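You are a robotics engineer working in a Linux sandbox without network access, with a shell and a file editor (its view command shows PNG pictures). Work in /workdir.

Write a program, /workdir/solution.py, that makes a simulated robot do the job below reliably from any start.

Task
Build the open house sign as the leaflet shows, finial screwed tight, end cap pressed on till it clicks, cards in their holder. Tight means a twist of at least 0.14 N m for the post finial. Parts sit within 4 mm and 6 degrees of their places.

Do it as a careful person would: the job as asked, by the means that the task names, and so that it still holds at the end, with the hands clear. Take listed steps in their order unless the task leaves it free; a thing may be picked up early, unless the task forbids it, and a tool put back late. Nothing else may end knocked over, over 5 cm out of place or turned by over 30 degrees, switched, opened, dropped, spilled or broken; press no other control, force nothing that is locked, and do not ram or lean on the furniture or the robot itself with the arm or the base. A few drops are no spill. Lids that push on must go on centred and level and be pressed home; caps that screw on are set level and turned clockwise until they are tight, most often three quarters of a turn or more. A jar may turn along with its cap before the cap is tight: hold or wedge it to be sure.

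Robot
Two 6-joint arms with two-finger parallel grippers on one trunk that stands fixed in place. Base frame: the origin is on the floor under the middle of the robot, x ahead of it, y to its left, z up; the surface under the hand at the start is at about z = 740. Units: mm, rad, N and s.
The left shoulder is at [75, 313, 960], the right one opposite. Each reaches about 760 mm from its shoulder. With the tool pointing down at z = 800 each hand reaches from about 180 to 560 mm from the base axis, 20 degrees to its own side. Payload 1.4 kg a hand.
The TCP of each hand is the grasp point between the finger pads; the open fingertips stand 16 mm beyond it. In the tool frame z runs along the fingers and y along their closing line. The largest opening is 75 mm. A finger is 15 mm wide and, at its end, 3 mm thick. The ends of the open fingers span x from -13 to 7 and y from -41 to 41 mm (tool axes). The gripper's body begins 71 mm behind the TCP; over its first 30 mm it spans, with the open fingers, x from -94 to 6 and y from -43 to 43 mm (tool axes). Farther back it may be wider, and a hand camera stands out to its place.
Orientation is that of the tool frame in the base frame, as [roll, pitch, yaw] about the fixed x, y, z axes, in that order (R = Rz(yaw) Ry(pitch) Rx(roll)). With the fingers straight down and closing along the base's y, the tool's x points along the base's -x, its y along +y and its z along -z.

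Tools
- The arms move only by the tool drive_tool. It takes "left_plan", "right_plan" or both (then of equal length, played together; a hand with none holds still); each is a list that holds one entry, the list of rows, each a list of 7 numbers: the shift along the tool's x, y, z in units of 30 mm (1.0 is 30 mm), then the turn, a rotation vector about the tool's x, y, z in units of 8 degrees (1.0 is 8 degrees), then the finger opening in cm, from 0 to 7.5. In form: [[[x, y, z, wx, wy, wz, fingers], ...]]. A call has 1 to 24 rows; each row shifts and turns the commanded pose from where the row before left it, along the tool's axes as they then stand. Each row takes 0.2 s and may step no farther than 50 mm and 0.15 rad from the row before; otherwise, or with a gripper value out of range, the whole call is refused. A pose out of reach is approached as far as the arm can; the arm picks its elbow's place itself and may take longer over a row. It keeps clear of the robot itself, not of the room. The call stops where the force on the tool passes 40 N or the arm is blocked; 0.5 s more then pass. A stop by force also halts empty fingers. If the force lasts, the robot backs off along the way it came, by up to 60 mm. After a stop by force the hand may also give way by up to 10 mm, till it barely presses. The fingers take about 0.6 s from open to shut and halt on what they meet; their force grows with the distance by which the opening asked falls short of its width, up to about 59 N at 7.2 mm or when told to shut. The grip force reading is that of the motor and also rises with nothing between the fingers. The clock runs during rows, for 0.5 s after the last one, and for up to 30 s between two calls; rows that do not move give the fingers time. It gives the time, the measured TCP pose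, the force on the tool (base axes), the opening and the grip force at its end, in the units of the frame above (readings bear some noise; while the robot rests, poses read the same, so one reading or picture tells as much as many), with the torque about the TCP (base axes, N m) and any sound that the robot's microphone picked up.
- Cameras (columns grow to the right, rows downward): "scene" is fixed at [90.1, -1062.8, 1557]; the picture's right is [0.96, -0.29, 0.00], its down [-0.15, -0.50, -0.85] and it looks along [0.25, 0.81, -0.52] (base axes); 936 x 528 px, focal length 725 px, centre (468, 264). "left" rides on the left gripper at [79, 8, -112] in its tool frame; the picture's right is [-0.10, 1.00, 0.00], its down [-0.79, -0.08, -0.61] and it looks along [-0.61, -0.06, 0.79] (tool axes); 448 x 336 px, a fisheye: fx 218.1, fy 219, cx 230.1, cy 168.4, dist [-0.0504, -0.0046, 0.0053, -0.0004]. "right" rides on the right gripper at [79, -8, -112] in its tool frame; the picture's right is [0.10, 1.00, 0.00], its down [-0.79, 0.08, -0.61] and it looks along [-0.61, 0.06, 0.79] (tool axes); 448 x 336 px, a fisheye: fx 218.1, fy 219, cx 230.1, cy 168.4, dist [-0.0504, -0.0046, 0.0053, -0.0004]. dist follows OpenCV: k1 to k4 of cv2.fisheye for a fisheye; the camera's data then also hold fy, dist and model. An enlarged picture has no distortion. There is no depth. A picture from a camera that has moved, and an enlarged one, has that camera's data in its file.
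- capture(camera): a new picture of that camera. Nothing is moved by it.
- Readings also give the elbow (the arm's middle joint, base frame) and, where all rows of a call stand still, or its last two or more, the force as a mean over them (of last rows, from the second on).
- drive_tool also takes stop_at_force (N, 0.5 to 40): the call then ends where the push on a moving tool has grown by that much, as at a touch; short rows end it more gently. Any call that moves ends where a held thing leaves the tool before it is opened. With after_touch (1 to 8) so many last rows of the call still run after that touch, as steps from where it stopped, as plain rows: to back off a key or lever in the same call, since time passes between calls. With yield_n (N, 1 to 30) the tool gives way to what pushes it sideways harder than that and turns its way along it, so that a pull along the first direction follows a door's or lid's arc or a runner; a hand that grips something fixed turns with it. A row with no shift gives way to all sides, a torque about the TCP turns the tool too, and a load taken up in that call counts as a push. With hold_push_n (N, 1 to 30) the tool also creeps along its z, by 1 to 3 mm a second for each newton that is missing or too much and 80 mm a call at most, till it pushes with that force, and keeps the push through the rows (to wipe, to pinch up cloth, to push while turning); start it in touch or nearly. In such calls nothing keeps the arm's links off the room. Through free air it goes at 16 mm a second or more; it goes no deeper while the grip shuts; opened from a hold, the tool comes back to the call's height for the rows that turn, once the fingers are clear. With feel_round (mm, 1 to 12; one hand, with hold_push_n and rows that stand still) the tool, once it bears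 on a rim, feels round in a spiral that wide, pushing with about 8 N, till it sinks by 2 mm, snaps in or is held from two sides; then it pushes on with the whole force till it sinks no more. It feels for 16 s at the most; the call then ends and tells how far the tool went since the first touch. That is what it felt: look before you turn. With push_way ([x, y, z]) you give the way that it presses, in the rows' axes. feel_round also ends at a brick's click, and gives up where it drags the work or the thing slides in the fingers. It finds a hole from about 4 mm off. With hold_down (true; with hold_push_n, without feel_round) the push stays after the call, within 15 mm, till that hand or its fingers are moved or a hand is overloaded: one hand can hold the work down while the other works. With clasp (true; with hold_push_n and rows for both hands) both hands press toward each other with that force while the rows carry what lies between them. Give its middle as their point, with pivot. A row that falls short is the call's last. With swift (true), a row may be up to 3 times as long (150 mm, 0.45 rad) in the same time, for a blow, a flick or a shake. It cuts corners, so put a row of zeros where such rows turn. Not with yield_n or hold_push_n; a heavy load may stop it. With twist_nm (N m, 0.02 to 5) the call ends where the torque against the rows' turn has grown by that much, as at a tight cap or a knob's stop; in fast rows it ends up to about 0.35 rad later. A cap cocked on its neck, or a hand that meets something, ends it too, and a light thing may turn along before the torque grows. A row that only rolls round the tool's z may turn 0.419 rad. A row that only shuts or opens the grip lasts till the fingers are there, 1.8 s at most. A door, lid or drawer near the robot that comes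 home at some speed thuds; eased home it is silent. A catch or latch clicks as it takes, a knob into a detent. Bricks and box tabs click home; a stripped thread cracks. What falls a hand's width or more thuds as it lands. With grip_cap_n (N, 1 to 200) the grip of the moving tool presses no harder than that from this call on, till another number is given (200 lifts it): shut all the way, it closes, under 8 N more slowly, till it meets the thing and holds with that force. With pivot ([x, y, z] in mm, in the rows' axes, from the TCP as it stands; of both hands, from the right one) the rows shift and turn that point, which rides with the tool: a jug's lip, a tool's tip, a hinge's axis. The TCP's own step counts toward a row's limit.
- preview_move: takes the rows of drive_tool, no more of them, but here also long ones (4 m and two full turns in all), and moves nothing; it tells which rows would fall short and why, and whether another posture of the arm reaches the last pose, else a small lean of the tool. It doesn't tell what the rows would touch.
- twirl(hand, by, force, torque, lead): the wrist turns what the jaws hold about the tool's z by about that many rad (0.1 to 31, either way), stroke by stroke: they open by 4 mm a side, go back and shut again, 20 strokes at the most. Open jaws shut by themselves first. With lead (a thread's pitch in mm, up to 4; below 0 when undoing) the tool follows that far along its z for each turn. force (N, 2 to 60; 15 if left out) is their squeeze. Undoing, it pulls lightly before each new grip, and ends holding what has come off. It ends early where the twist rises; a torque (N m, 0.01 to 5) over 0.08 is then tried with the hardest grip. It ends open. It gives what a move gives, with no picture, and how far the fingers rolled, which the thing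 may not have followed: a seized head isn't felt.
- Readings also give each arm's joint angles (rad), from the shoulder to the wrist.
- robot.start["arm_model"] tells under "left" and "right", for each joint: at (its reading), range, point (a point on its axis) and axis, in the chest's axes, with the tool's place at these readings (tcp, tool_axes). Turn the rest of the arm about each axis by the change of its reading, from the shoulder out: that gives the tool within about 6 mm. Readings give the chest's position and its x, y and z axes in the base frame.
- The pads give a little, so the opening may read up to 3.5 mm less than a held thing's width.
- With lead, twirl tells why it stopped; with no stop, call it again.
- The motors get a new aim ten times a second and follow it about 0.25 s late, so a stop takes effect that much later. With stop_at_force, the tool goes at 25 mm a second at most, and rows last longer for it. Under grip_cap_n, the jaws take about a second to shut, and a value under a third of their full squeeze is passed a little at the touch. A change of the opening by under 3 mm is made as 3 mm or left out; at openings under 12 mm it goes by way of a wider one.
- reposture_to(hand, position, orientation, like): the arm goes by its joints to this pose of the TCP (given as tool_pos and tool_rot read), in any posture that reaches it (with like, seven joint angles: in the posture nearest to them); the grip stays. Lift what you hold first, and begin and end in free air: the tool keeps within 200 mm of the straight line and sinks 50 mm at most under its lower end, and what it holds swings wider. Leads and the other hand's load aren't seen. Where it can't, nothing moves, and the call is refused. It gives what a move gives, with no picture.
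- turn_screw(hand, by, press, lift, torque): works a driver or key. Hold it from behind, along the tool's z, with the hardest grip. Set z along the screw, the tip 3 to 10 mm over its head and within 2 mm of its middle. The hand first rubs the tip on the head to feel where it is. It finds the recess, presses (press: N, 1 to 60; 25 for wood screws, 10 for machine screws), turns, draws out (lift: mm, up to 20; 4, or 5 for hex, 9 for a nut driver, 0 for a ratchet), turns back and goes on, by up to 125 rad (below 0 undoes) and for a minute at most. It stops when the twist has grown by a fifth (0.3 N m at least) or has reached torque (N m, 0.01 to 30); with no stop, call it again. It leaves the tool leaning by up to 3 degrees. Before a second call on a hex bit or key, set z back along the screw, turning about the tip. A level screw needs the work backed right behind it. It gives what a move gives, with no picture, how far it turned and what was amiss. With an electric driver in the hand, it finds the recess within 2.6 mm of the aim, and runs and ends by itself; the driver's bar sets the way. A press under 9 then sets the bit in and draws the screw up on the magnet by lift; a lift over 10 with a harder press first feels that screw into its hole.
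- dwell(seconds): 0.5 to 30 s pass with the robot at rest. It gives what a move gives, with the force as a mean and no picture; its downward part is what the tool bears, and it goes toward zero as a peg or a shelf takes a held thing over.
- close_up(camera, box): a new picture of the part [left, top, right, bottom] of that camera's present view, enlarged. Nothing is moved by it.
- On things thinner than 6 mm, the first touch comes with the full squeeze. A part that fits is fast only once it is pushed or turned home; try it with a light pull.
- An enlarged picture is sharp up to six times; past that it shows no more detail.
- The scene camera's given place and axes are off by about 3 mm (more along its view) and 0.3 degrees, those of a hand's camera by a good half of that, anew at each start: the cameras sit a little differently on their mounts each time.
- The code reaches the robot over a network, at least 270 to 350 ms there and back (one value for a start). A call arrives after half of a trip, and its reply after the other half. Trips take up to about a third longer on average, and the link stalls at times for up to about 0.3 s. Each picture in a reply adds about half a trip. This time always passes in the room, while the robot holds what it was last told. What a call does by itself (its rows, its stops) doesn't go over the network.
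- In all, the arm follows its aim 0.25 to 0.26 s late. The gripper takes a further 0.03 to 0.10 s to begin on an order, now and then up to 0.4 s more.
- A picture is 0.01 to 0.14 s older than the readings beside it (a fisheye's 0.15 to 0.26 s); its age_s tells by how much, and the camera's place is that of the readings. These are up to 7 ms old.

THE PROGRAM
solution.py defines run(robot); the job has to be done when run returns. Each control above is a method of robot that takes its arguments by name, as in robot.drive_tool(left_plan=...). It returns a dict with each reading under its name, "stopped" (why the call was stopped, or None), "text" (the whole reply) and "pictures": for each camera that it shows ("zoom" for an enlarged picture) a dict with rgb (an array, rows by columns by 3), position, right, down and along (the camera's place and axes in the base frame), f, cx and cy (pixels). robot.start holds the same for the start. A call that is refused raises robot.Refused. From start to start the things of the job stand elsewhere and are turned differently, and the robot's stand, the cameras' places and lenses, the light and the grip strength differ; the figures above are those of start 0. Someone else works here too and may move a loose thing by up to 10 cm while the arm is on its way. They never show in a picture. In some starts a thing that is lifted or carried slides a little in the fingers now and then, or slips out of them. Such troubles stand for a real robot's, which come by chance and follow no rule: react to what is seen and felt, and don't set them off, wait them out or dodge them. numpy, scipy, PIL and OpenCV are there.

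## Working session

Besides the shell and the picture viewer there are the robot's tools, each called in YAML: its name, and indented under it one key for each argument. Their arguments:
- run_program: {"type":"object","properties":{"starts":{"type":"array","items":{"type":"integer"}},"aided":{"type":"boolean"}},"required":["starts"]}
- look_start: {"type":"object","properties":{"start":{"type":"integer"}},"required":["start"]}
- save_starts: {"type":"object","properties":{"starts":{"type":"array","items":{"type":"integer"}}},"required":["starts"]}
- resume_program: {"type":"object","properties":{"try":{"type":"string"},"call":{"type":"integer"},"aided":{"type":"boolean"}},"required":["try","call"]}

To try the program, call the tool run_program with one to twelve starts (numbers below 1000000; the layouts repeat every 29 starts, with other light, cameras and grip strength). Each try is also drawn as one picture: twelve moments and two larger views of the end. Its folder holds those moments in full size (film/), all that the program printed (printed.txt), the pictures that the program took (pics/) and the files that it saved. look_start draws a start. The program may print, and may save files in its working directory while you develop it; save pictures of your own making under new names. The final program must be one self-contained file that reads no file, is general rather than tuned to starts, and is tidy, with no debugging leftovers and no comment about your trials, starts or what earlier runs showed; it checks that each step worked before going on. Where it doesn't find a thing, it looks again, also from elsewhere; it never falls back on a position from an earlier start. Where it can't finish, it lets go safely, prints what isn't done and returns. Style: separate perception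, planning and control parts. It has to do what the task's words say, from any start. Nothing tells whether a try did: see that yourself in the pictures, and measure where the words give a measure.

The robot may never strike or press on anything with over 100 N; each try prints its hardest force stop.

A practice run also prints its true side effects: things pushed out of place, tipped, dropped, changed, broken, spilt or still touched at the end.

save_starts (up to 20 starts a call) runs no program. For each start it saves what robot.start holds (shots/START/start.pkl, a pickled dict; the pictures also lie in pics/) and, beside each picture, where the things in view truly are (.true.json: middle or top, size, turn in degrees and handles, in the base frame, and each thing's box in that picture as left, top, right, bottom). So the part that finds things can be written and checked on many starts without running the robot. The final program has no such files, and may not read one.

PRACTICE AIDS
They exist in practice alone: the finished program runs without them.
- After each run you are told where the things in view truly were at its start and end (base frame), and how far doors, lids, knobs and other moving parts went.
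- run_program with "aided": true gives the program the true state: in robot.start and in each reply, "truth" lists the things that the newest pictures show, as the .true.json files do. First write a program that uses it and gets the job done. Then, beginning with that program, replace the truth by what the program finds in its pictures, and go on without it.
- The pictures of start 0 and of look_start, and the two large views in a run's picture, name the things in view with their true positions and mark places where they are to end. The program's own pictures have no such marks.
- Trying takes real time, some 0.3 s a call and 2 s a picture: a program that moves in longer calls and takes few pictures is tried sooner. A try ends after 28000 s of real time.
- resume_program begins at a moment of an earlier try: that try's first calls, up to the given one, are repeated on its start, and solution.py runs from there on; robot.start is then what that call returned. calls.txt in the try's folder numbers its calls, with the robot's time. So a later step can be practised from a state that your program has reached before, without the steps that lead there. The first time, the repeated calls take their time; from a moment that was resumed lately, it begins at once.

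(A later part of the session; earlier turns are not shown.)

```bash
cd /workdir && wc -l src/*.py && cat src/70_job.py | sed -n 1,420p
```

```text
   133 src/00_head.py
   206 src/10_shape.py
   146 src/15_parts.py
   159 src/20_kin.py
   217 src/30_view.py
   230 src/35_belief.py
    79 src/37_find.py
   165 src/38_eyes.py
    69 src/50_space.py
   109 src/52_path.py
   475 src/55_grasp.py
   256 src/60_hands.py
   737 src/70_job.py
  2981 total
# ======================================================================================
# The job
# ======================================================================================

SOUGHT = ("base", "rack", "leaflet", "panel", "rider", "holder", "arm", "post", "cards", "finial", "cap", "peg")
ATTEMPTS, MOVES = 7, 8  # for one step, and for one attempt
SHIFTING = ("arm", "panel", "rider")  # the parts that a shake of the sign may move in their seats
PITCH, MOST_TURNS = 1.0, 16  # of the finial's thread
TWIST = 0.2  # N m: well over the 0.14 asked for, and well under what turns the base


class Worker:
    """Fetches parts and brings them to their seats."""

    def __init__(self, robot):
        self.belief = RobotBelief(robot.start)
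        self.eyes, self.hands = Eyes(robot, self.belief), Hands(robot, self.belief)
        self.reseats, self.tight, self.upset = dict.fromkeys(STEPS, 0), False, False
        self.trail = {side: [] for side in SIDES}  # joint angles by which a hand gets back into free air

    # ---- how far the sign has got

    @property
    def built(self):
        return [name for name in ("base", *STEPS) if self.belief.hangs_on(name, "base")]

    def off_seat(self, name):
        """How far a part is short of its seat, how far beside its way in, and how far turned."""
        part = PARTS[name]
        at = inv(self.belief[part.host]) @ self.belief[name]
        shift = apply(at, part.shape.middle) - apply(part.seat, part.shape.middle)
        turn = swing(at[:3, 2], part.seat[:3, 2]) if part.round else rotvec((inv(part.seat) @ at @ part.turns)[:, :3, :3])
        return -shift @ part.way, norm(np.cross(shift, part.way)), np.min(norm(turn))

    def is_engaged(self, name):
        """Whether a part stands free and well on its way in."""
        if not {name, PARTS[name].host} <= {*self.belief.local} or self.belief.parent[name] in SIDES:
            return False
        short, aside, turn = self.off_seat(name)
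        return abs(short) < min(0.7 * PARTS[name].travel, 45) and aside < 8 and turn < 12 * DEG

    def sits(self, name):
        """Whether a part is in its seat; at first it has to be well within the 4 mm allowed."""
        if not self.is_engaged(name):
            return False
        if name in ("cap", "finial"):
            return name == "finial" or self.hands.clicked
        short, aside, _ = self.off_seat(name)
        return np.hypot(short, 0.7 * aside) < min(2.5 + 0.3 * self.reseats[name], 3.4)

    def is_done(self, name):
        return name in self.built and self.sits(name) and (name != "finial" or self.tight)

    # ---- getting about

    def obstacles(self, side):
        load = self.belief.load(side)
        return surroundings(self.belief.poses(), load and load[0]) + self.belief.bodies(OTHER[side])

    def go_if_free(self, side, goal):
        """Takes an arm to a posture. False, with nothing moved, if no free way is found."""
        belief, space = self.belief, Space(self.obstacles(side))
        arm, gap, load = belief.arms[side], max(belief.gap[side], self.hands.opening[side]), belief.load(side)
        if Space(belief.bodies(OTHER[side])).of_arm(arm, goal[None], gap, load)[0] < 0:
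            return False
        if path := find_path(arm, space, gap, load, belief.q[side], goal):
            self.trail[side] = np.vstack([joint_line(*leg, 40) for leg in zip([belief.q[side], *path], path)])
            self.hands.go(side, path, pace=0.8 if load else 1.0)
            self.trail[side] = path[-1:]
        return bool(path)

    def park(self, side):
        return np.abs(self.belief.q[side] - PARKED[side]).max() < 0.1 or self.go_if_free(side, PARKED[side])

    def retreat(self, side):
        trail, self.trail[side] = self.trail[side], []
        if len(trail):
            for q in trail[norm(trail - self.belief.q[side]).argmin()::-1][:3]:
                self.hands.reach(side, self.belief.arms[side].tool(q), step=6)

    def travel(self, side, goal):
        """Takes an arm to a posture; empty hands that bar the way are parked first."""
        for idle in ((), (OTHER[side],), (side, OTHER[side])):
            for each in idle:
                if not self.belief.load(each):
                    self.park(each)
            if self.go_if_free(side, goal):
                return
        raise Trouble(f"the {side} arm finds no free way")

    def make_room(self, side, tools):
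        """Parks the other arm if it is near poses that this hand is to take."""
        q = self.belief.arms[side].solve(np.array(tools))[0]
        if Space(self.belief.bodies(OTHER[side])).of_arm(self.belief.arms[side], q, WIDEST).min() < AMPLE:
            self.travel(OTHER[side], PARKED[OTHER[side]])

    # ---- looking

    def allow_play(self, kept=0.6):
        for name in self.built[1:]:
            self.belief.fade(name, kept, PLAY[name])

    def check_sign(self, views, strict=True):
        """Corrects the belief by what views show of the sign. True if they show it."""
        self.allow_play(0.95)
        base = self.belief["base"]
        sighting = self.eyes.best_fit(views, self.built, [on_table(base, 0.2, 0.06), on_table(base, 5, 2)])
        sighting = self.eyes.recalibrated(sighting, views, self.built)
        if sighting.merit > Eyes.SEEN:
            self.belief.adopt(sighting.belief)
        elif strict and sighting.expected > 120 and sighting.found < 0.25:
            raise Trouble("the sign isn't where it was")
        return sighting.merit > Eyes.SEEN

    def survey(self, wanted, rounds=1):
        """Looks the table over from one pair of lookouts after another, till the wanted parts are found."""
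        unsure = [name for name in SOUGHT if self.belief.parent.get(name) is None]
        for k in range(6):
            waiting = [(side, LOOKOUTS[side][order[k % 3]]) for side, order in zip(SIDES, ((0, 1, 2), (1, 0, 2)))
                       if not self.belief.load(side)]
            for side, lookout in waiting * 2:
                self.hands.opening[side] = WIDEST
                if np.abs(self.belief.q[side] - lookout).max() > 0.1 and not self.go_if_free(side, lookout):
                    self.park(side)
            views = [self.eyes.overview(camera) for camera in ("scene", *SIDES)]
            known = "base" in self.belief.local
            if "base" in unsure and (known and self.check_sign(views, strict=False)
                                     or self.eyes.find("base", views if known or k > 1 else views[:1])):
                unsure.remove("base")
            if "base" not in unsure:
                for view in views[1:]:
                    self.check_sign([view], strict=False)
                for name in set(self.belief.poses()) - {*unsure, *self.built, "leaflet"}:
                    self.eyes.follow(views, [name], [spread(0, 0)])
                unsure = [name for name in unsure if not self.eyes.find(name, views, name in wanted)]
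            trace("UNSURE", k, unsure)
            if k >= rounds - 1 and not {"base", *wanted} & {*unsure}:
                break
        return unsure

    def check_lying(self, name, camera):
        shape, at = PARTS[name].shape, self.belief[name]
        views = [self.eyes.whole(camera)] + self.eyes.close(camera, apply(at, shape.middle), min(shape.radius, 60) + 15)
        self.check_sign(views)
        return self.eyes.follow(views, [name], [on_table(at, 0.5, 0.5), on_table(at, 6, 8, 1)])

    def has_lost(self, name, side):
        return self.belief.gap[side] < min(width for _, _, width, _ in PARTS[name].pinches) - 3.6

    def check_held(self, name, side, views):
        if self.has_lost(name, side):
            raise Trouble(f"the {name} has slipped out of the hand")
        back = adjoint(inv(self.belief.local[name]))
        slips = [spread((0.5, 0.15, 0.5), (0.3, 1, 0.3)), spread((3, 1, 3), (1.5, 5, 1.5)),
                 spread((8, 1, 8), (3, 15, 3))]
        sighting, names = self.eyes.best_fit(views, [name], [back @ slip @ back.T for slip in slips]), [name, *self.built]
        if sighting.merit > 0.2:
            self.belief.adopt(sighting.belief)
        if 0 < sighting.merit < Eyes.RECOGNISED:
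            together = fit(self.belief, views, names)
            if (better := self.eyes.recalibrated(together, views, names)) is not together:
                self.belief.adopt(better.belief)

    def look_at_held(self, name, side):
        shape = PARTS[name].shape
        middle = apply(self.belief[name], shape.middle)
        views = [self.eyes.whole(side), *self.eyes.close(side, self.belief[side][:3, 3], shape.radius + 20)]
        for camera in ("scene", OTHER[side]):
            if self.eyes.in_sight(camera, apply(self.belief[name], part_skin(name)), name) > 0.3:
                views += self.eyes.close(camera, middle, shape.radius + 20)
        self.check_sign(views)
        self.check_held(name, side, views)

    # ---- taking

    def close_on(self, name, side, grasp):
        width = grasp.widths[0]
        gap = self.hands.grip(side, 0, 200 if name != "cards" else 25 if width < 20 else 10)
        trace("gap", gap, width)
        if not width - 4 < gap < width + 2.5:
            raise Trouble(f"the fingers shut to {gap:.0f} mm on the {name}")
        held = self.belief.relative(name, side)[0]
        pinch = apply(held, grasp.tools[0][:3, 3])
        held = shifted(turned(held, swing(held[:3, :3] @ grasp.tools[0][:3, 1], Y), pinch), -pinch[1] * Y)
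        back = adjoint(inv(held))
        self.belief.put(name, held, back @ spread(1.5, (1.5, 2, 1.5)) @ back.T, side)

    def come_up(self, name, move, look):
        """Brings the open fingers round a part; look checks where the part is."""
        side = move.side
        self.belief.reframe(name, move.part)
        on_part = inv(self.belief[name]) @ move.part @ move.grasp.tools[0]

        def tool_at(depth):
            return self.belief[name] @ on_part @ pose(depth * Z)

        roomy = Space(self.obstacles(side)).of_hand(tool_at(-APPROACH)[None], 50)[0] > 8
        self.hands.opening[side] = max(move.gap, 50 * roomy)
        self.travel(side, self.hands.joints_for(side, tool_at(-APPROACH)))
        look()
        self.hands.opening[side] = move.gap
        glide = Glide(self.hands, side, side, tool_at)
        glide.home_in(10 - APPROACH, 2.5, tries=2)
        glide.steer_to(-16)
        glide.steer_to(-6)
        look()
        glide.home_in(0, 1.0, tries=3)

    def take(self, name, move):
        def look():
            if not self.check_lying(name, side):
                raise Trouble(f"the {name} isn't where it was")

        side, tool = move.side, move.part @ move.grasp.tools[0]
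        self.make_room(side, [tool, tool @ pose(-APPROACH * Z)])
        self.come_up(name, move, look)
        self.close_on(name, side, move.grasp)
        self.hands.reach(side, shifted(self.belief[side], LIFT * Z), step=6)
        self.trail[side] = []
        self.look_at_held(name, side)
        trace("held", unscrew(self.belief.local[name] @ move.grasp.tools[0]) / (1, 1, 1, DEG, DEG, DEG))

    def come_up_to_sign(self, name, move):
        def look():
            self.check_sign([self.eyes.whole(move.side), *self.eyes.close(move.side, self.belief[move.side][:3, 3], 80)])

        if not np.isfinite(move.cost):
            raise Trouble(f"the {name} can't be held")
        self.come_up(name, move, look)

    def hold_post(self, move):
        self.come_up_to_sign("post", move)
        self.hands.grip(move.side, 0)

    def let_go(self, side):
        self.hands.grip(side, max(self.belief.gap[side] + OPEN_TO_LEAVE + 2, 16))
        self.hands.reach(side, self.belief[side] @ pose(-APPROACH * Z), step=8)
        self.trail[side] = []

    def hand_over(self, name, side, move):
        def look():
            middle, radius = apply(self.belief[name], PARTS[name].shape.middle), PARTS[name].shape.radius + 10
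            self.check_held(name, side, [view for camera in SIDES for view in self.eyes.close(camera, middle, radius)]
                            + [self.eyes.whole(move.side)])

        tool = move.part @ inv(self.belief.local[name])
        self.make_room(side, [tool])
        self.travel(side, self.hands.joints_for(side, tool))
        self.come_up(name, replace(move, part=self.belief[name]), look)
        self.close_on(name, move.side, move.grasp)
        self.let_go(side)
        self.look_at_held(name, move.side)

    def set_down(self, name, side, move):
        def tool_at(depth):
            return shifted(move.part, -depth * Z) @ inv(self.belief.local[name])

        self.make_room(side, [tool_at(-LIFT), tool_at(0)])
        self.travel(side, self.hands.joints_for(side, tool_at(-LIFT)))
        self.look_at_held(name, side)
        glide = Glide(self.hands, side, side, tool_at)
        for depth in (-16, -9, -4):
            glide.steer_to(depth)
        glide.press_to(1, 1.5)
        glide.relax()
        lying = shifted(move.part, (self.belief[name] - move.part)[:3, 3] * (1, 1, 0))
        self.belief.put(name, lying, on_table(lying, 2, 3, 0.5))
        self.let_go(side)
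        if not self.check_lying(name, side):
            raise Trouble(f"the {name} didn't stay where it was set down")

    def lay_down(self, side):
        name = self.belief.load(side)[0]
        move = self.routes(name).any_set_down(side, self.grasp_in(side))
        if not np.isfinite(move.cost):
            raise Trouble(f"the {name} can't be laid down")
        self.set_down(name, side, move)

    def shove(self, name, move):
        side, way = move.side, unit(move.step)
        start = shifted(move.tool, -RUN_UP * way)
        self.make_room(side, [start])
        self.travel(side, self.hands.joints_for(side, shifted(start, APPROACH * Z)))
        on_part = inv(self.belief[name]) @ start
        if not self.check_lying(name, side):
            raise Trouble(f"the {name} isn't where it was")
        self.hands.grip(side, 0)
        Glide(self.hands, side, side, lambda depth: shifted(self.belief[name] @ on_part, -depth * Z)).home_in(0, 2, tries=2)
        self.hands.reach(side, shifted(self.belief[name] @ on_part, RUN_UP * way + move.step), step=4)
        self.hands.reach(side, shifted(self.belief[side], APPROACH * Z - RUN_UP * way))
        self.belief.put(name, move.part, on_table(move.part, 6, 12, 0.5))
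        self.survey([name])

    def slide_base(self, goal):
        """Draws the base to a goal by its post; each pull adds what the arm's bending left undone."""
        belief, hands = self.belief, self.hands
        move = plan_slide(belief.arms, belief.poses(), goal)
        if not np.isfinite(move.cost) or in_way_of_base(belief.poses(), goal):
            raise Trouble("the base can't be drawn closer")
        side = move.side
        self.park(OTHER[side])
        self.hold_post(move)
        start, hold = belief["base"], belief.relative(side, "base")[0]
        asked = now = start
        for share in (1, 0.7, 0.7, 0.7):
            asked, before = nudged(asked, share * difference(goal, now)), asked
            track = np.array([between(before, asked, k / 12) for k in range(1, 13)])
            hands.drive({side: hands.joints_for(side, track @ hold) + hands.droop[side]}, pace=0.12)
            now = nudged(start, difference(belief[side] @ inv(hold), start) * (1, 1, 0, 0, 0, 1))
            trace("slide", difference(goal, belief[side] @ inv(hold)) / (1, 1, 1, DEG, DEG, DEG), hands.reply[f"{side}_contact_force"])
            if alike(goal, now, 4, 1.5):
                break
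        belief.put("base", now, on_table(now, 4, 2))
        hands.relax(side)
        self.let_go(side)
        self.survey([])

    # ---- placing

    def watch(self, side, spots, tools, way):
        """Brings the other hand's camera to see spots from across this hand's line of sight."""
        belief, other, arm = self.belief, OTHER[side], self.belief.arms[side]
        if belief.load(other):
            return
        sweep = [body for q in arm.solve(np.array(tools))[0] for body in arm.bodies(q, belief.gap[side] + OPEN_TO_LEAVE)]
        own = unit(belief[f"{side} camera"][:3, 3] - spots.mean(0))
        blind = unit(own - way * (own @ way))
        options = viewpoints(belief, other, spots, self.obstacles(other), self.obstacles(other) + sweep,
                             lambda ways: -1.5 * (ways @ blind) ** 2 - (ways @ own) ** 2 + 2 * np.minimum(ways[:, 2], 0.55))
        self.hands.opening[other] = WIDEST
        any(self.go_if_free(other, q) for q in options[:4])

    def views_of(self, spot, side, radius=60):
        views = [view for camera in (side, OTHER[side]) for view in (self.eyes.whole(camera), *self.eyes.close(camera, spot, radius))]
        if self.eyes.in_sight("scene", spot + 25 * circle(8)) > 0.4:
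            views += self.eyes.close("scene", spot, radius + 20)
        return views

    def look_at_joint(self, name, glide, pressing=False):
        self.belief.loosen(glide.side, pressing * spread(1.5, 0.6))
        views = self.views_of(glide.point, glide.side)
        self.check_sign(views)
        self.check_held(name, glide.side, views)
        trace("seen", glide.depth, glide.miss(glide.depth), difference(self.belief[name], glide.pose_at(0) @ glide.askew)[3:] / DEG)

    def depth_under_load(self, name, glide):
        """How deep a part is seen to be while the arm bends under a push."""
        unbent = self.belief.local[glide.side]
        self.allow_play()
        self.look_at_joint(name, glide, pressing=True)
        self.allow_play()
        depth = glide.depth
        self.belief.local[glide.side] = unbent
        self.belief.loosen(glide.side, spread(0.5, 0.15))
        return depth

    def free_corners(self, name, glide):
        """The corners of a part's nose with which there is room to lead."""
        if PARTS[name].corner is None:
            return []
        belief, side, options = self.belief, glide.side, glide.corners()
        tools = np.array([glide.leaning(corner) for corner in options]) @ inv(belief.local[name])
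        costs = sweep_costs(belief.arms[side], Space(self.obstacles(side)), belief.gap[side],
                            [(glide.pose_at(depth) @ tools, 0) for depth in (-STANDOFF, 3)], slack=2.0)
        return list(itertools.compress(options, np.isfinite(costs)))

    def enter(self, name, glide, mouth):
        """Gets a part's nose into the mouth that lies at the given depth."""
        part, leads = PARTS[name], [] if mouth else self.free_corners(name, glide)
        enough, leads = mouth + part.bite, [*leads[:2], None, *leads[2:]]
        for attempt, corner in zip(range(8), itertools.cycle(leads)):
            if not mouth:
                glide.line_up(-STANDOFF, pose() if corner is None else glide.leaning(corner))
            glide.steer_to(mouth - 11)
            glide.steer_to(mouth - 8)
            self.look_at_joint(name, glide)
            glide.steer_to(mouth - 5)
            glide.home_in(mouth - 2.5, 0.6 if corner is None else 1.2)
            if corner is None:
                glide.press_to(mouth + 3, 1)
            else:
                glide.edge_in(corner, min(10, part.travel + 2))
            if glide.depth < enough + 3:
                glide.press_to(min(glide.depth + 4, part.travel + 1), 2.5 + attempt / 5, 1 + attempt / 8)
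            if self.depth_under_load(name, glide) > enough:
                trace("ENTERED", name, attempt)
                return
            glide.back_to(mouth - STANDOFF)
        raise Trouble(f"the {name} doesn't go in")

    def push_home(self, name, glide, goal):
        """Pushes a part as deep as the goal; harder, and with a wiggle, only where it sticks."""
        efforts = [(1.5, 0), (3, 1), (4, 2), (6, 1.5), (6, 2.5), (9, 2)]
        while efforts:
            start = glide.depth
            stuck = glide.press_to(min(start + 12, goal + 1), *efforts[0]) < start + 5
            if (stuck or glide.depth > goal - 1) and self.depth_under_load(name, glide) > goal - 1.2:
                return glide.relax()
            if stuck:
                efforts.pop(0)
        raise Trouble(f"the {name} doesn't go home")

    def slide_home(self, name, glide, goal):
        """Slides a part that has no stop to the goal, from either side, and a little past it, as shakes move it back."""
        if glide.depth < goal - 14:
            self.push_home(name, glide, goal - 9)
        for count in range(7):
            miss = goal + 0.7 - self.depth_under_load(name, glide)
            if abs(miss) < 0.7 + 0.1 * count:
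                break
            glide.press_to(glide.asked + 0.8 * miss, 0, count // 4)
        glide.relax()

    def on_way_in(self, name, depth):
        part = PARTS[name]
        return self.belief[part.host] @ shifted(part.seat, (depth - part.travel) * part.way + part.lift * Z)

    def place(self, name, side, move):
        part, belief = PARTS[name], self.belief
        belief.reframe(name, belief[name] @ inv(move.part) @ belief[part.host] @ part.seat)
```

```bash
cd /workdir && cat src/70_job.py | sed -n 420,900p
```

```text
        belief.reframe(name, belief[name] @ inv(move.part) @ belief[part.host] @ part.seat)
        way, goal = belief[part.host][:3, :3] @ part.way, part.travel - part.spare
        tools = [self.on_way_in(name, depth) @ inv(belief.local[name]) for depth in (-STANDOFF, goal / 2, goal)]
        tools.append(tools[-1] @ pose(-APPROACH * Z))
        self.make_room(side, tools)
        self.travel(side, self.hands.joints_for(side, tools[0]))
        mouth = apply(belief[part.host] @ part.seat, part.noses[0]) - way * (part.travel + 4)
        self.watch(side, mouth + 12 * circle(5) @ rot(swing(Z, way)).T, tools, way)
        checkpoint(self, name + " lined up")
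        glide = Glide(self.hands, side, name, functools.partial(self.on_way_in, name), part.noses[0])
        self.look_at_joint(name, glide)
        if not np.isfinite(self.routes(name).places(side, self.grasp_in(side), slack=3.5)[0].cost):
            raise Trouble(f"the {name} has turned too far in the hand")
        for glide.nose in np.array(part.noses, float):
            mouth = norm(glide.nose - part.noses[0])
            for station in (mouth / 2.5, mouth - STANDOFF) if mouth else ():
                self.push_home(name, glide, station)
            self.enter(name, glide, mouth)
        self.seat(name, glide)

    def seat(self, name, glide):
        """Brings a part that has entered home, lets go of it and looks whether it stays."""
        def leave():
            trace("released at", *np.divide(self.off_seat(name), (1, 1, DEG)))
            short = 0 if part.spare else part.travel - glide.depth
            self.belief.put(name, shifted(part.seat, -short * part.way), spread(2, 1), part.host)

        part, bring = PARTS[name], {"panel": self.slide_home, "cap": self.press_on, "finial": self.set_on}
        try:
            bring.get(name, self.push_home)(name, glide, part.travel - part.spare)
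        except Trouble:
            if glide.depth > 0.73 * (part.travel - part.spare):
                leave()
            raise
        leave()
        self.let_go(glide.side)
        self.inspect([name], (None, glide.side, OTHER[glide.side]))

    def inspect(self, names, resting_hands=(*SIDES, "left")):
        """Looks for parts on the sign, from one viewpoint after another; what isn't seen there has to be sought."""
        self.allow_play()
        for side in resting_hands:
            middles = np.array([apply(self.belief[name], PARTS[name].shape.middle) for name in names])
            if side:
                self.watch(side, (middles[:, None] + 20 * (circle(5) + Z)).reshape(-1, 3), [self.belief[side]], Z)
            views = self.views_of(middles.mean(0), "left", np.clip(max(PARTS[name].shape.radius for name in names), 60, 110))
            self.check_sign(views)
            slides = {name: np.abs(PARTS[name].way @ PARTS[name].seat[:3, :3]) * PARTS[name].travel / 12 for name in names}
            names = [name for name in names if not self.eyes.follow(views, [name], [PLAY[name], spread(4 + slides[name], 3)])]
            trace("SIGN", {name: f"{self.off_seat(name)[0]:.1f}/{self.off_seat(name)[1]:.1f}" for name in slides}, sign_truth())
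            if not names:
                return
        self.belief.hang(names[-1], None)
        raise Trouble(f"the {names[-1]} isn't seen on the sign")

    def review(self):
        if "panel" in self.built:
            self.inspect([name for name in SHIFTING if name in self.built])

    def reseat(self, name):
        """Takes hold again of a part that is off its seat."""
        belief = self.belief
        self.reseats[name] += 1
        move = plan_regrasp(name, {side: arm for side, arm in belief.arms.items() if not belief.load(side)}, belief.poses())
        trace("MOVE", name, "reseat", move.side, move.cost, *np.divide(self.off_seat(name), (1, 1, DEG)))
        if np.isfinite(move.cost):
            tools = move.part @ move.grasp.tools @ pose(np.outer((0, -APPROACH), Z))
            self.make_room(move.side, tools)
            self.watch(move.side, tools[0, :3, 3] + 30 * circle(5), tools, Z)
        self.come_up_to_sign(name, move)
        self.close_on(name, move.side, move.grasp)
        belief.reframe(name, belief[PARTS[name].host] @ PARTS[name].seat)
        self.seat(name, Glide(self.hands, move.side, name, functools.partial(self.on_way_in, name), PARTS[name].noses[-1]))

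    def press_on(self, name, glide, goal):
        """Presses a part on till it clicks, while the other hand holds the post and pushes back."""
        belief, hands, side, other = self.belief, self.hands, glide.side, OTHER[glide.side]
        glide.relax()
        self.hold_post(plan_brace({other: belief.arms[other]}, belief.poses(), glide.point, glide.way))
        hands.grip(side, 0)
        at_ease = dict(hands.aim)
        bends = {side: glide.push(1), other: -hands.bends(other, belief[other][:3, 3]) @ glide.way}
        for force in (8, 16, *range(22, 70, 5)):
            hands.drive({hand: at_ease[hand] + np.linspace(force - 4, force, 4)[:, None] * bends[hand] for hand in SIDES})
            trace("cap", force, glide.depth, glide.miss(glide.depth), [hands.reply[f"{hand}_contact_force"] for hand in SIDES])
            if hands.clicked or max(norm(hands.reply[f"{hand}_contact_force"]) for hand in SIDES) > 34:
                break
        hands.relax(*SIDES)
        self.allow_play()
        self.look_at_joint(name, glide, pressing=True)
        self.let_go(other)
        if not hands.clicked:
            raise Trouble(f"the {name} doesn't click")

    def set_on(self, name, glide, goal):
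        glide.press_to(glide.depth + 3, 3, 1)
        self.look_at_joint(name, glide)
        glide.relax()

    def tighten(self, name):
        """Turns a part clockwise, stroke by stroke, till it is down on its host and withstands the twist.

        It breaks off if the strokes shake the panel out of its place.
        """
        belief, hands, part = self.belief, self.hands, PARTS[name]
        move, stroke = plan_stroke(name, belief.arms, belief.poses())
        if not stroke:
            raise Trouble(f"no hand can turn the {name}")
        side, angles = move.side, np.linspace(0, stroke, int(stroke / (7 * DEG)) + 2)
        trace("stroke", side, move.cost, stroke / DEG, move.grasp.tools[0][2])
        turns = (inv(belief[part.host] @ part.seat) @ move.part)[:3, :3] @ axis_turns(2, -angles)

        def height():
            return (belief.local[name] - part.seat)[2, 3]

        def tools():
            return belief[part.host] @ part.seat @ pose(height() * Z, turns) @ move.grasp.tools[0]

        def track():
            """The joints for a stroke that keeps the post leaning as it does, so that it won't fall back when let go."""
            lean = belief["base"][:3, 0]
            give = belief.arms[side].compliance(hands.joints_for(side, tools()), belief[name][:3, 3]) @ lean
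            return hands.joints_for(side, shifted(tools(), np.linspace(0.4, 1, len(angles))[:, None] * (0.7 * lean + 0.6 * give)))

        def look():
            self.allow_play()
            belief.loosen(name, spread((0, 0, 0.5), 0))
            self.check_sign(self.views_of(belief[name][:3, 3], side) + self.eyes.close_ups("panel", belief["panel"], 1))
            trace("height", height(), [f"{self.off_seat(each)[0]:.1f}" for each in SHIFTING if each in self.built], sign_truth())

        self.park(OTHER[side])
        self.watch(side, belief[name][:3, 3] + 25 * circle(5), [*tools()[::4], *tools()[::4] @ pose(-APPROACH * Z)], Z)
        self.come_up(name, move, look)
        for order in (1, -1):  # an idle stroke shows how the arm errs along it
            hands.go(side, track()[::order])
            look()
        withstood, panel_sat = 0, self.sits("panel")
        for count in range(1, int(MOST_TURNS * 2 * np.pi / stroke)):
            nearly_down = height() < 1.3 * PITCH
            squeeze, pace, twist = (19, 0.3, TWIST) if nearly_down else (14, 1, 3 * TWIST)
            hands.grip(side, 0, squeeze)
            q = track()
            stop = hands.drive({side: q[1:] + hands.lead(side, np.diff(q, axis=0))}, pace, twist_nm=twist)
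            reached = norm(q - belief.q[side]).argmin()
            withstood = withstood + 1 if nearly_down and "torque" in stop and angles[reached] < 35 * DEG else 0
            trace("turn", count, angles[reached] / DEG, withstood, stop[25:60])
            self.tight = withstood == 3
            if self.tight:
                return self.let_go(side)
            hands.grip(side, move.gap)
            hands.go(side, q[reached::-1])
            belief.local[name] = shifted(belief.local[name], -PITCH * angles[reached] / (2 * np.pi) * Z * (not nearly_down))
            if count % 3 == 0:
                look()
                if panel_sat and not withstood and abs(self.off_seat("panel")[0]) > 3:
                    return self.let_go(side)
        raise Trouble(f"the {name} doesn't get tight")

    # ---- the course of the job

    def routes(self, name, slack=0.0):
        return Routes(name, self.belief.arms, self.belief.poses(), slack=slack)

    def grasp_in(self, side):
        return Grasps(inv(self.belief.load(side)[1])[None], np.array([self.belief.gap[side] + 1]), np.zeros(1))

    def make_move(self, name, routes_with):
        """Makes the next move along routes, if need be with narrower margins, and tells its kind."""
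        side = self.belief.parent[name]
        for each in SIDES:
            if each != side and self.belief.load(each):
                self.lay_down(each)
        for slack in (0.0, 2.0):
            routes = routes_with(slack)
            move = routes.next_move(side, self.grasp_in(side)) if side else routes.first_move()
            if np.isfinite(move.cost):
                break
        else:
            move = routes.any_set_down(side, self.grasp_in(side)) if side else routes.best_shove()
        trace("MOVE", name, move.kind, side or move.side, move.cost, slack or "", "staging" * isinstance(routes, Staging))
        if not np.isfinite(move.cost):
            raise Trouble(f"no way is found to bring the {name} to its place")
        if side:
            {"place": self.place, "hand over": self.hand_over, "set down": self.set_down}[move.kind](name, side, move)
        else:
            {"take": self.take, "shove": self.shove}[move.kind](name, move)
        checkpoint(self, name + " " + move.kind)
        return move.kind

    def install(self, name):
        """Does one step of the leaflet."""
        for _ in range(MOVES):
            if self.belief.parent[name] not in SIDES:
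                self.belief.hang(name, PARTS[name].host if self.is_engaged(name) else None)
            if self.sits(name):
                break
            if self.is_engaged(name):
                self.reseat(name)
            else:
                self.make_move(name, functools.partial(self.routes, name))
        else:
            raise Trouble(f"the {name} doesn't get to its place")
        trace("PLACED", name, *np.divide(self.off_seat(name), (1, 1, DEG)))
        if name == "finial":
            self.tighten(name)
        if name not in ("panel", "holder"):
            self.review()
        checkpoint(self, name + " installed")

    def stage(self, name, base):
        """Moves a part to a better spot if the sign would shut it in, or the base run into it on its way to a pose."""
        def later(slack):
            poses = self.belief.poses()
            return Routes(name, self.belief.arms, foreseen(poses, base, name), surroundings(poses, name), slack)

        def staging(slack):
            return Staging(later(slack), self.belief.poses())

        for _ in range(MOVES):
            if not self.belief.parent[name] and name not in in_way_of_base(self.belief.poses(), base):
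                cost = later(0).first_move().cost
                if cost < 18 or np.isfinite(cost) and cost < staging(0).first_move().cost + 4:
                    return
            if self.make_move(name, staging) == "set down":
                return

    def come_clear(self):
        """Gets both hands into free air, the empty one first."""
        for side in sorted(SIDES, key=lambda each: bool(self.belief.load(each))):
            load = self.belief.load(side)
            if load and self.has_lost(load[0], side):
                self.belief.forget(load[0])
            elif not load and self.belief.gap[side] > self.hands.opening[side] + 3:
                self.let_go(side)
            self.retreat(side)

    def attempt(self, action, name, *arguments):
        """Does something with a part, after a mishap first looking round. True if nothing has gone wrong."""
        try:
            if self.upset or not {"base", name} <= {*self.belief.local}:
                self.come_clear()
                if missing := {"base", name} & {*self.survey([name])}:
                    raise Trouble(f"the {missing.pop()} isn't found")
            self.upset = False
            action(name, *arguments)
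        except Trouble as trouble:
            trace("TROUBLE", trouble)
            print(f"At the {name}: {trouble}.")
            self.upset = True
        return not self.upset

    def complete(self, name):
        """Does a step, and puts right what comes undone of the earlier ones meanwhile. True if the step is done."""
        attempts = {**dict.fromkeys(self.built[1:], 3), name: ATTEMPTS}
        while undone := [each for each, left in attempts.items() if left and not self.is_done(each)]:
            attempts[undone[0]] -= 1
            if not self.attempt(self.install, undone[0]):
                with contextlib.suppress(Trouble):
                    self.come_clear()
                    self.review()
                    holding = self.belief.parent.get(undone[0])
                    if holding in SIDES and PARTS[undone[0]].steady and attempts[undone[0]] % 2:
                        self.lay_down(holding)
        return self.is_done(name)

    def bring_near(self, name, goal):
        for _ in range(2):
            if not alike(goal, self.belief[name], 7, 2.2):
                self.slide_base(goal)

    def clear_the_way(self, base):
        for name in STEPS[2:]:
            if PARTS[name].steady and name in self.belief.local:
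                any(self.attempt(self.stage, name, base) for _ in range(2))

    def build(self):
        """Goes through the leaflet's steps in their order, till one can't be done."""
        if not self.belief.poses():
            with contextlib.suppress(Trouble):
                for side in SIDES:
                    self.hands.renew_aim(side)
                for side in SIDES:
                    self.park(side)
                self.survey(SOUGHT, 3)
        trace("SURVEYED", [n + off_truth(n, T)[3:] for n, T in self.belief.poses().items()])
        checkpoint(self, "surveyed")
        if not any(self.attempt(lambda name: None, "base") for _ in range(3)):
            return
        base = plan_base(self.belief.arms, self.belief.poses())
        stays = alike(base, self.belief["base"], 0.1, 0.1)
        trace("BASE", difference(base, self.belief["base"])[[0, 1, 5]] / (1, 1, DEG))
        for name in STEPS:
            if name not in DEV.get("todo", STEPS) or self.is_done(name): continue
            if name in ("post", "peg"):
                self.clear_the_way(self.belief["base"] if stays else base)
            if name == "peg" and not stays:
                any(self.attempt(self.bring_near, "base", base) for _ in range(2))
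            if not self.complete(name):
                return

    def stand_down(self):
        """Lays down whatever is still held, and takes the hands away."""
        with contextlib.suppress(Trouble):
            self.come_clear()
        for side in sorted(SIDES, key=lambda each: bool(self.belief.load(each))):
            with contextlib.suppress(Trouble):
                if self.belief.load(side):
                    self.lay_down(side)
            with contextlib.suppress(Trouble):
                self.travel(side, PARKED[side])


def run(robot):
    worker = Worker(robot)
    worker.build()
    worker.stand_down()
    undone = [name for name in STEPS if not worker.is_done(name)]
    print(f"Not done: {', '.join(undone)}." if undone else "The sign is built.")
```

```bash
cd /workdir && cat exp/mock.py && cat exp/r1.py && cat mocks.sh && cat go.sh
```

```text
"""offline stand-in: python3 exp/mock.py layout [eyes] [parts...]"""
import sys,os,pickle,json,glob,types; sys.path.insert(0,os.environ.get('SOL','/workdir'))
import solution as S
from solution import *
dense=functools.cache(lambda n:PARTS[n].shape.skin(lambda p:2))
class Mock:
    class Refused(Exception): pass
    def __init__(s,k):
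        s.start=pickle.load(open(f'/workdir/shots/{k}/start.pkl','rb')); tr={}
        for f in glob.glob(f'/workdir/shots/{k}/pics/*.true.json'):
            j=json.load(open(f))
            for t in (j if isinstance(j,list) else j['things']):
                if t['name'] in NAMES: tr[NAMES[t['name']]]=t
        s.start['truth']=list(tr.values()); s.W={n:true_pose(t) for n,t in tr.items()}
        if 'leaflet' not in s.W: s.W['leaflet']=pickle.load(open('/workdir/exp/leaf.pkl','rb')).get(k,pose(np.r_[s.W['base'][:2,3]+(290,-240),0],rot(-Z*np.pi/2))@resting('leaflet',UPRIGHT))
        s.B=RobotBelief(s.start); s.K={h:Kinematics(h,s.start) for h in SIDES}; s.r={k:v for k,v in s.start.items() if k not in('pictures','truth')}
        s.aim={h:s.K[h].tool(s.B.q[h]) for h in SIDES}; s.held={}; s.note=''; s.n=0; s.events={}; s.turn=0
        s.tone={c:Picture(d).table_tone for c,d in s.start['pictures'].items()}
    def reply(s,stop=None):
        s.n+=1
        if s.n in s.events: s.events.pop(s.n)(s)
        out={**s.r,'stopped':stop,'text':'chest axes'+s.note}; s.note=''; return out
    def setq(s,h):
        K=s.K[h]; q=K.solve(s.aim[h])[0]; r=np.zeros(7); r[K.READ_INDEX]=q*K.signs+K.READ_ZERO
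        s.r[h+'_joint angles']=r.tolist(); s.B.read(s.r)
        if h in s.held: n,g=s.held[h]; s.W[n]=s.B[h]@g
    def reposture_to(s,hand,position,orientation,like):
        s.aim[hand]=pose(position,Rotation.from_euler('xyz',orientation).as_matrix()); s.setq(hand); return s.reply()
    def dwell(s,seconds): return s.reply()
    def seat(s,n): return s.W[n] if n=='base' else s.seat(PARTS[n].host)@PARTS[n].seat
    def drive_tool(s,**k):
        stop=None
        for h in SIDES:
            if h+'_plan' not in k: continue
            rows=np.array(k[h+'_plan'][0]); assert len(rows)<=24 and norm(rows[:,:3]).max()*30<50 and norm(rows[:,3:6]).max()*8*DEG<.15
            if s.turn>20 and 'twist_nm' in k: rows=rows[:1]
            for r in rows: s.aim[h]=s.aim[h]@screw(r[:6]*np.r_[30,30,30,[8*DEG]*3])
            f0=s.W['finial']; s.setq(h); o=rows[-1,6]*10; T=s.B[h]
            if h in s.held and o>s.r[h+'_finger_gap']+.5:
                n=s.held.pop(h)[0]
                if not(PARTS[n].host and norm((s.seat(n)-s.W[n])[:3,3])<30): s.W[n]=shifted(s.W[n],Z*(740-apply(s.W[n],PARTS[n].shape.vertices)[:,2].min()))
                else:
                    s.W[n]=max(s.seat(n)@PARTS[n].turns,key=lambda e:(e*s.W[n])[:3,:3].sum())
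                    if n=='finial': s.W[n]=shifted(s.W[n],max(0,3-s.turn/6.28)*Z)
            if h not in s.held:
                was=s.r[h+'_finger_gap']; s.r[h+'_finger_gap']=o
                for n,F in s.W.items() if o<1 else ():
                    if n in('leaflet','base','rack') or norm((F-T)[:3,3])>250: continue
                    P=apply(inv(T)@F,dense(n)); P=P[(P[:,0]<6)&(P[:,0]>P[:,2]-21)&(P[:,2]>-6)&(P[:,2]<16)&(abs(P[:,1])<was/2+2),1]
                    if len(P):
                        if not PARTS[n].round and not(n=='post' and F[2,2]>.9):
                            L=max((g*F[:3,:3]@p[1] for p in PARTS[n].pinches for g in(1,-1)),key=lambda l:l@T[:3,1]); F=turned(F,swing(L,T[:3,1]),T[:3,3])
                            P=apply(inv(T)@F,dense(n)); P=P[(P[:,0]<6)&(P[:,0]>P[:,2]-21)&(P[:,2]>-6)&(P[:,2]<16)&(abs(P[:,1])<was/2+2),1]
                        s.r[h+'_finger_gap']=np.ptp(P)-.5
                        if n!='post' or F[2,2]<.9 or F[2,3]>755: s.held[h]=(n,inv(T)@F)
            n=s.held.get(h,[0])[0]
            if n=='cap' and norm((s.seat(n)-s.W[n])[:3,3])<14: s.note='\nheard: snap'
            if n=='finial' and norm((s.seat(n)-s.W[n])[:3,3])<8:
                s.turn-=difference(s.W[n],f0)[5]
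                if s.turn>20 and 'twist_nm' in k: stop='the torque grew'
        s.B.read(s.r); return s.reply(stop)
    def render(s,camera,d,F):
        p=Picture(d); h,w=p.rgb.shape[:2]; px=np.stack(np.meshgrid(np.arange(0,w,2)+.5,np.arange(0,h,2)+.5),-1)
        things=surroundings(s.W)+[b for x in SIDES for b in s.B.bodies(x,x!=camera)]
        paint=cast([(a,inv(F)@b) for a,b in things],p.rays(px).reshape(-1,3))[1].reshape(px.shape[:2])
        t=PALETTE[:,:2]+s.tone[camera][:2]; t[ANY]=t[BLACK]; c=np.c_[np.exp(t[:,0]),np.ones(10),np.exp(t[:,1])]; c*=(np.array([1,1.6,.45,1,1,.5,.7,.3,1.2,.3])*105/c.mean(1))[:,None]
        return {**d,'rgb':cv2.GaussianBlur(cv2.resize(c[paint],(w,h)),(0,0),.8)}
    def capture(s,camera): return {'text':'','pictures':{camera:s.render(camera,s.start['pictures'][camera],s.B[camera+' camera'])}}
    def close_up(s,camera,box):
        L=Picture(s.start['pictures'][camera]); r=L.rays(np.reshape(box,(2,2))); r=r[:,:2]/r[:,2:]; f=448/np.abs(r[1]-r[0]).max(); c=224-f*r.mean(0)
        return {'text':'','pictures':{'zoom':s.render(camera,dict(rgb=np.full((448,448,3),99),f=f,cx=c[0],cy=c[1]),s.B[camera+' camera'])}}
def oracle(m):
    def follow(e,views,names,*a,**k):
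        n=names[0]; B=e.belief; T=max(m.W[n]@PARTS[n].turns,key=lambda x:(x*B[n])[:3,:3].sum())
        if norm((T-B[n])[:3,3])>20: return False
        B.local[n]=inv(B[B.parent[n]])@T; return True
    def find(e,n,*a,**k): e.belief.put(n,m.W[n],spread(1,1)); return True
    Worker.check_sign=lambda w,v,strict=True:[follow(w.eyes,v,[n]) for n in w.built]
    Worker.check_held=lambda w,n,h,v:follow(w.eyes,v,[n])
    Eyes.follow=follow; Eyes.find=find; Eyes.overview=Eyes.whole=lambda e,c:e.view_of(c,e.lenses[c]); Eyes.close=lambda *a:[]
if __name__=='__main__':
    k=int(sys.argv[1]); a=sys.argv[2:]; m=Mock(k); d=f'/workdir/runs/mock{k}'; os.makedirs(d,exist_ok=True); os.chdir(d)
    if a[:1]==['eyes']: a=a[1:]
    else: oracle(m)
    S.TODO=a or STEPS; S.CP=None
    if os.environ.get('EV'): exec(os.environ['EV'])
    oi=Trouble.__init__; oc=Worker.__init__; W=[]
    def ci(w,r): oc(w,r); W.append(w)
    def ti(t,*a):
        oi(t,*a); W.append(0)
        if len(W)<4: pickle.dump((W[0].belief,W[0].built,S.DEV.get('fp')),open(f'tb{len(W)-1}.pkl','wb'))
    fp=S.find_path
    def fp2(*a): S.DEV['fp']=a; return fp(*a)
    Worker.__init__=ci; Trouble.__init__=ti; S.find_path=fp2
    S.run(m)
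def begin(robot):
    w=Worker(Spy(robot))
    for h in SIDES: w.hands.renew_aim(h)
    for h in SIDES: w.park(h)
    w.survey(SOUGHT,3)
    return w
def layout(robot):
    import json,glob
    for k in range(29):
        for f in glob.glob(f'/workdir/shots/{k}/pics/*scene.true.json'):
            d=json.load(open(f)); d=d if isinstance(d,list) else d['things']
            if sum(t['centre']==u['centre'] for t in d for u in robot.start.get('truth',[]) if t['name']==u['name'] and t['name'] in NAMES)>5: return k
def drop_test(w,names):
    """Drops parts on purpose, to see whether they are found and taken again."""
    B=w.belief; rnd=np.random.default_rng(DEV['layout'])
    for n in names:
        def drop(n):
            while not B.parent[n]: w.make_move(n,functools.partial(w.routes,n))
            h=B.parent[n]
            for _ in range(300):
                spot=apply(B['base'],(rnd.uniform(-20,130),rnd.uniform(-110,-30),rnd.uniform(70,110)+(n=='panel')*40))
                T=turned(B[n],rnd.normal(size=3)*.5); T=shifted(T,spot-apply(T,PARTS[n].shape.middle))
                q,room=B.arms[h].solve(T@inv(B.local[n]))
                if room>.1 and Space(w.obstacles(h)).of_arm(B.arms[h],q[None],WIDEST,B.load(h))[0]>8: break
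            w.travel(h,q); trace('DROP',n); w.hands.grip(h,60); B.forget(n)
        def fetch(n):
            trace('FOUND',n,B[n][2],DEV['truth'][n]['foot_top_z'])
            while not B.parent[n]: w.make_move(n,functools.partial(w.routes,n))
            w.lay_down(B.parent[n])
        w.attempt(drop,n); trace('FETCHED',n,w.attempt(fetch,n) or w.attempt(fetch,n))
def run(robot):
    k=DEV['layout']=layout(robot); todo=TODO if ':' not in ' '.join(TODO) else STEPS
    for t in ' '.join(TODO).split('/'):
        if ':' in t and str(k) in t.split(':')[0].split(): todo=t.split(':')[1].split()
    try:
        if todo[0]=='drop': return drop_test(begin(robot),todo[1:])
        w=restore(Worker,Spy(robot),CP) if CP else Worker(Spy(robot))
        DEV['todo']=todo; w.build(); w.stand_down()
        w.eyes.whole('scene'); trace('END undone',[n for n in todo if not w.is_done(n)],sign_truth())
    except (Trouble,SystemExit) as e: trace('END',repr(e)); print(repr(e))
    except Exception as e: trace('END CRASH',repr(e),[(f.name,f.lineno) for f in traceback.extract_tb(e.__traceback__)[::-1][:6]])
#!/bin/bash
# mocks.sh layouts...   (uses a private copy of the build)
cd /workdir; mkdir -p /tmp/mk; { cat src/*.py dev.py; echo "CP=None;TODO=STEPS;ATTEMPTS=${AT:-2}"; cat exp/r1.py; } > /tmp/mk/solution.py
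printf '%s\n' "$@" | OMP_NUM_THREADS=1 OPENBLAS_NUM_THREADS=1 SOL=/tmp/mk xargs -P2 -I{} sh -c "python3 exp/mock.py {} $PARTS > /tmp/mk/{}.log 2>&1"
#!/bin/bash
# go.sh [checkpoint] [todo...]
cd /workdir; cp=${1:-}; shift
{ [ -n "$cp" ] && [ "$cp" != - ] && echo "CP='/workdir/runs/$cp.pkl'" || echo "CP=None"; [ -n "$1" ] && echo "TODO='$*'.split()" || echo "TODO=STEPS"; } > exp/cfg.py
./mk.sh exp/cfg.py exp/r1.py
```

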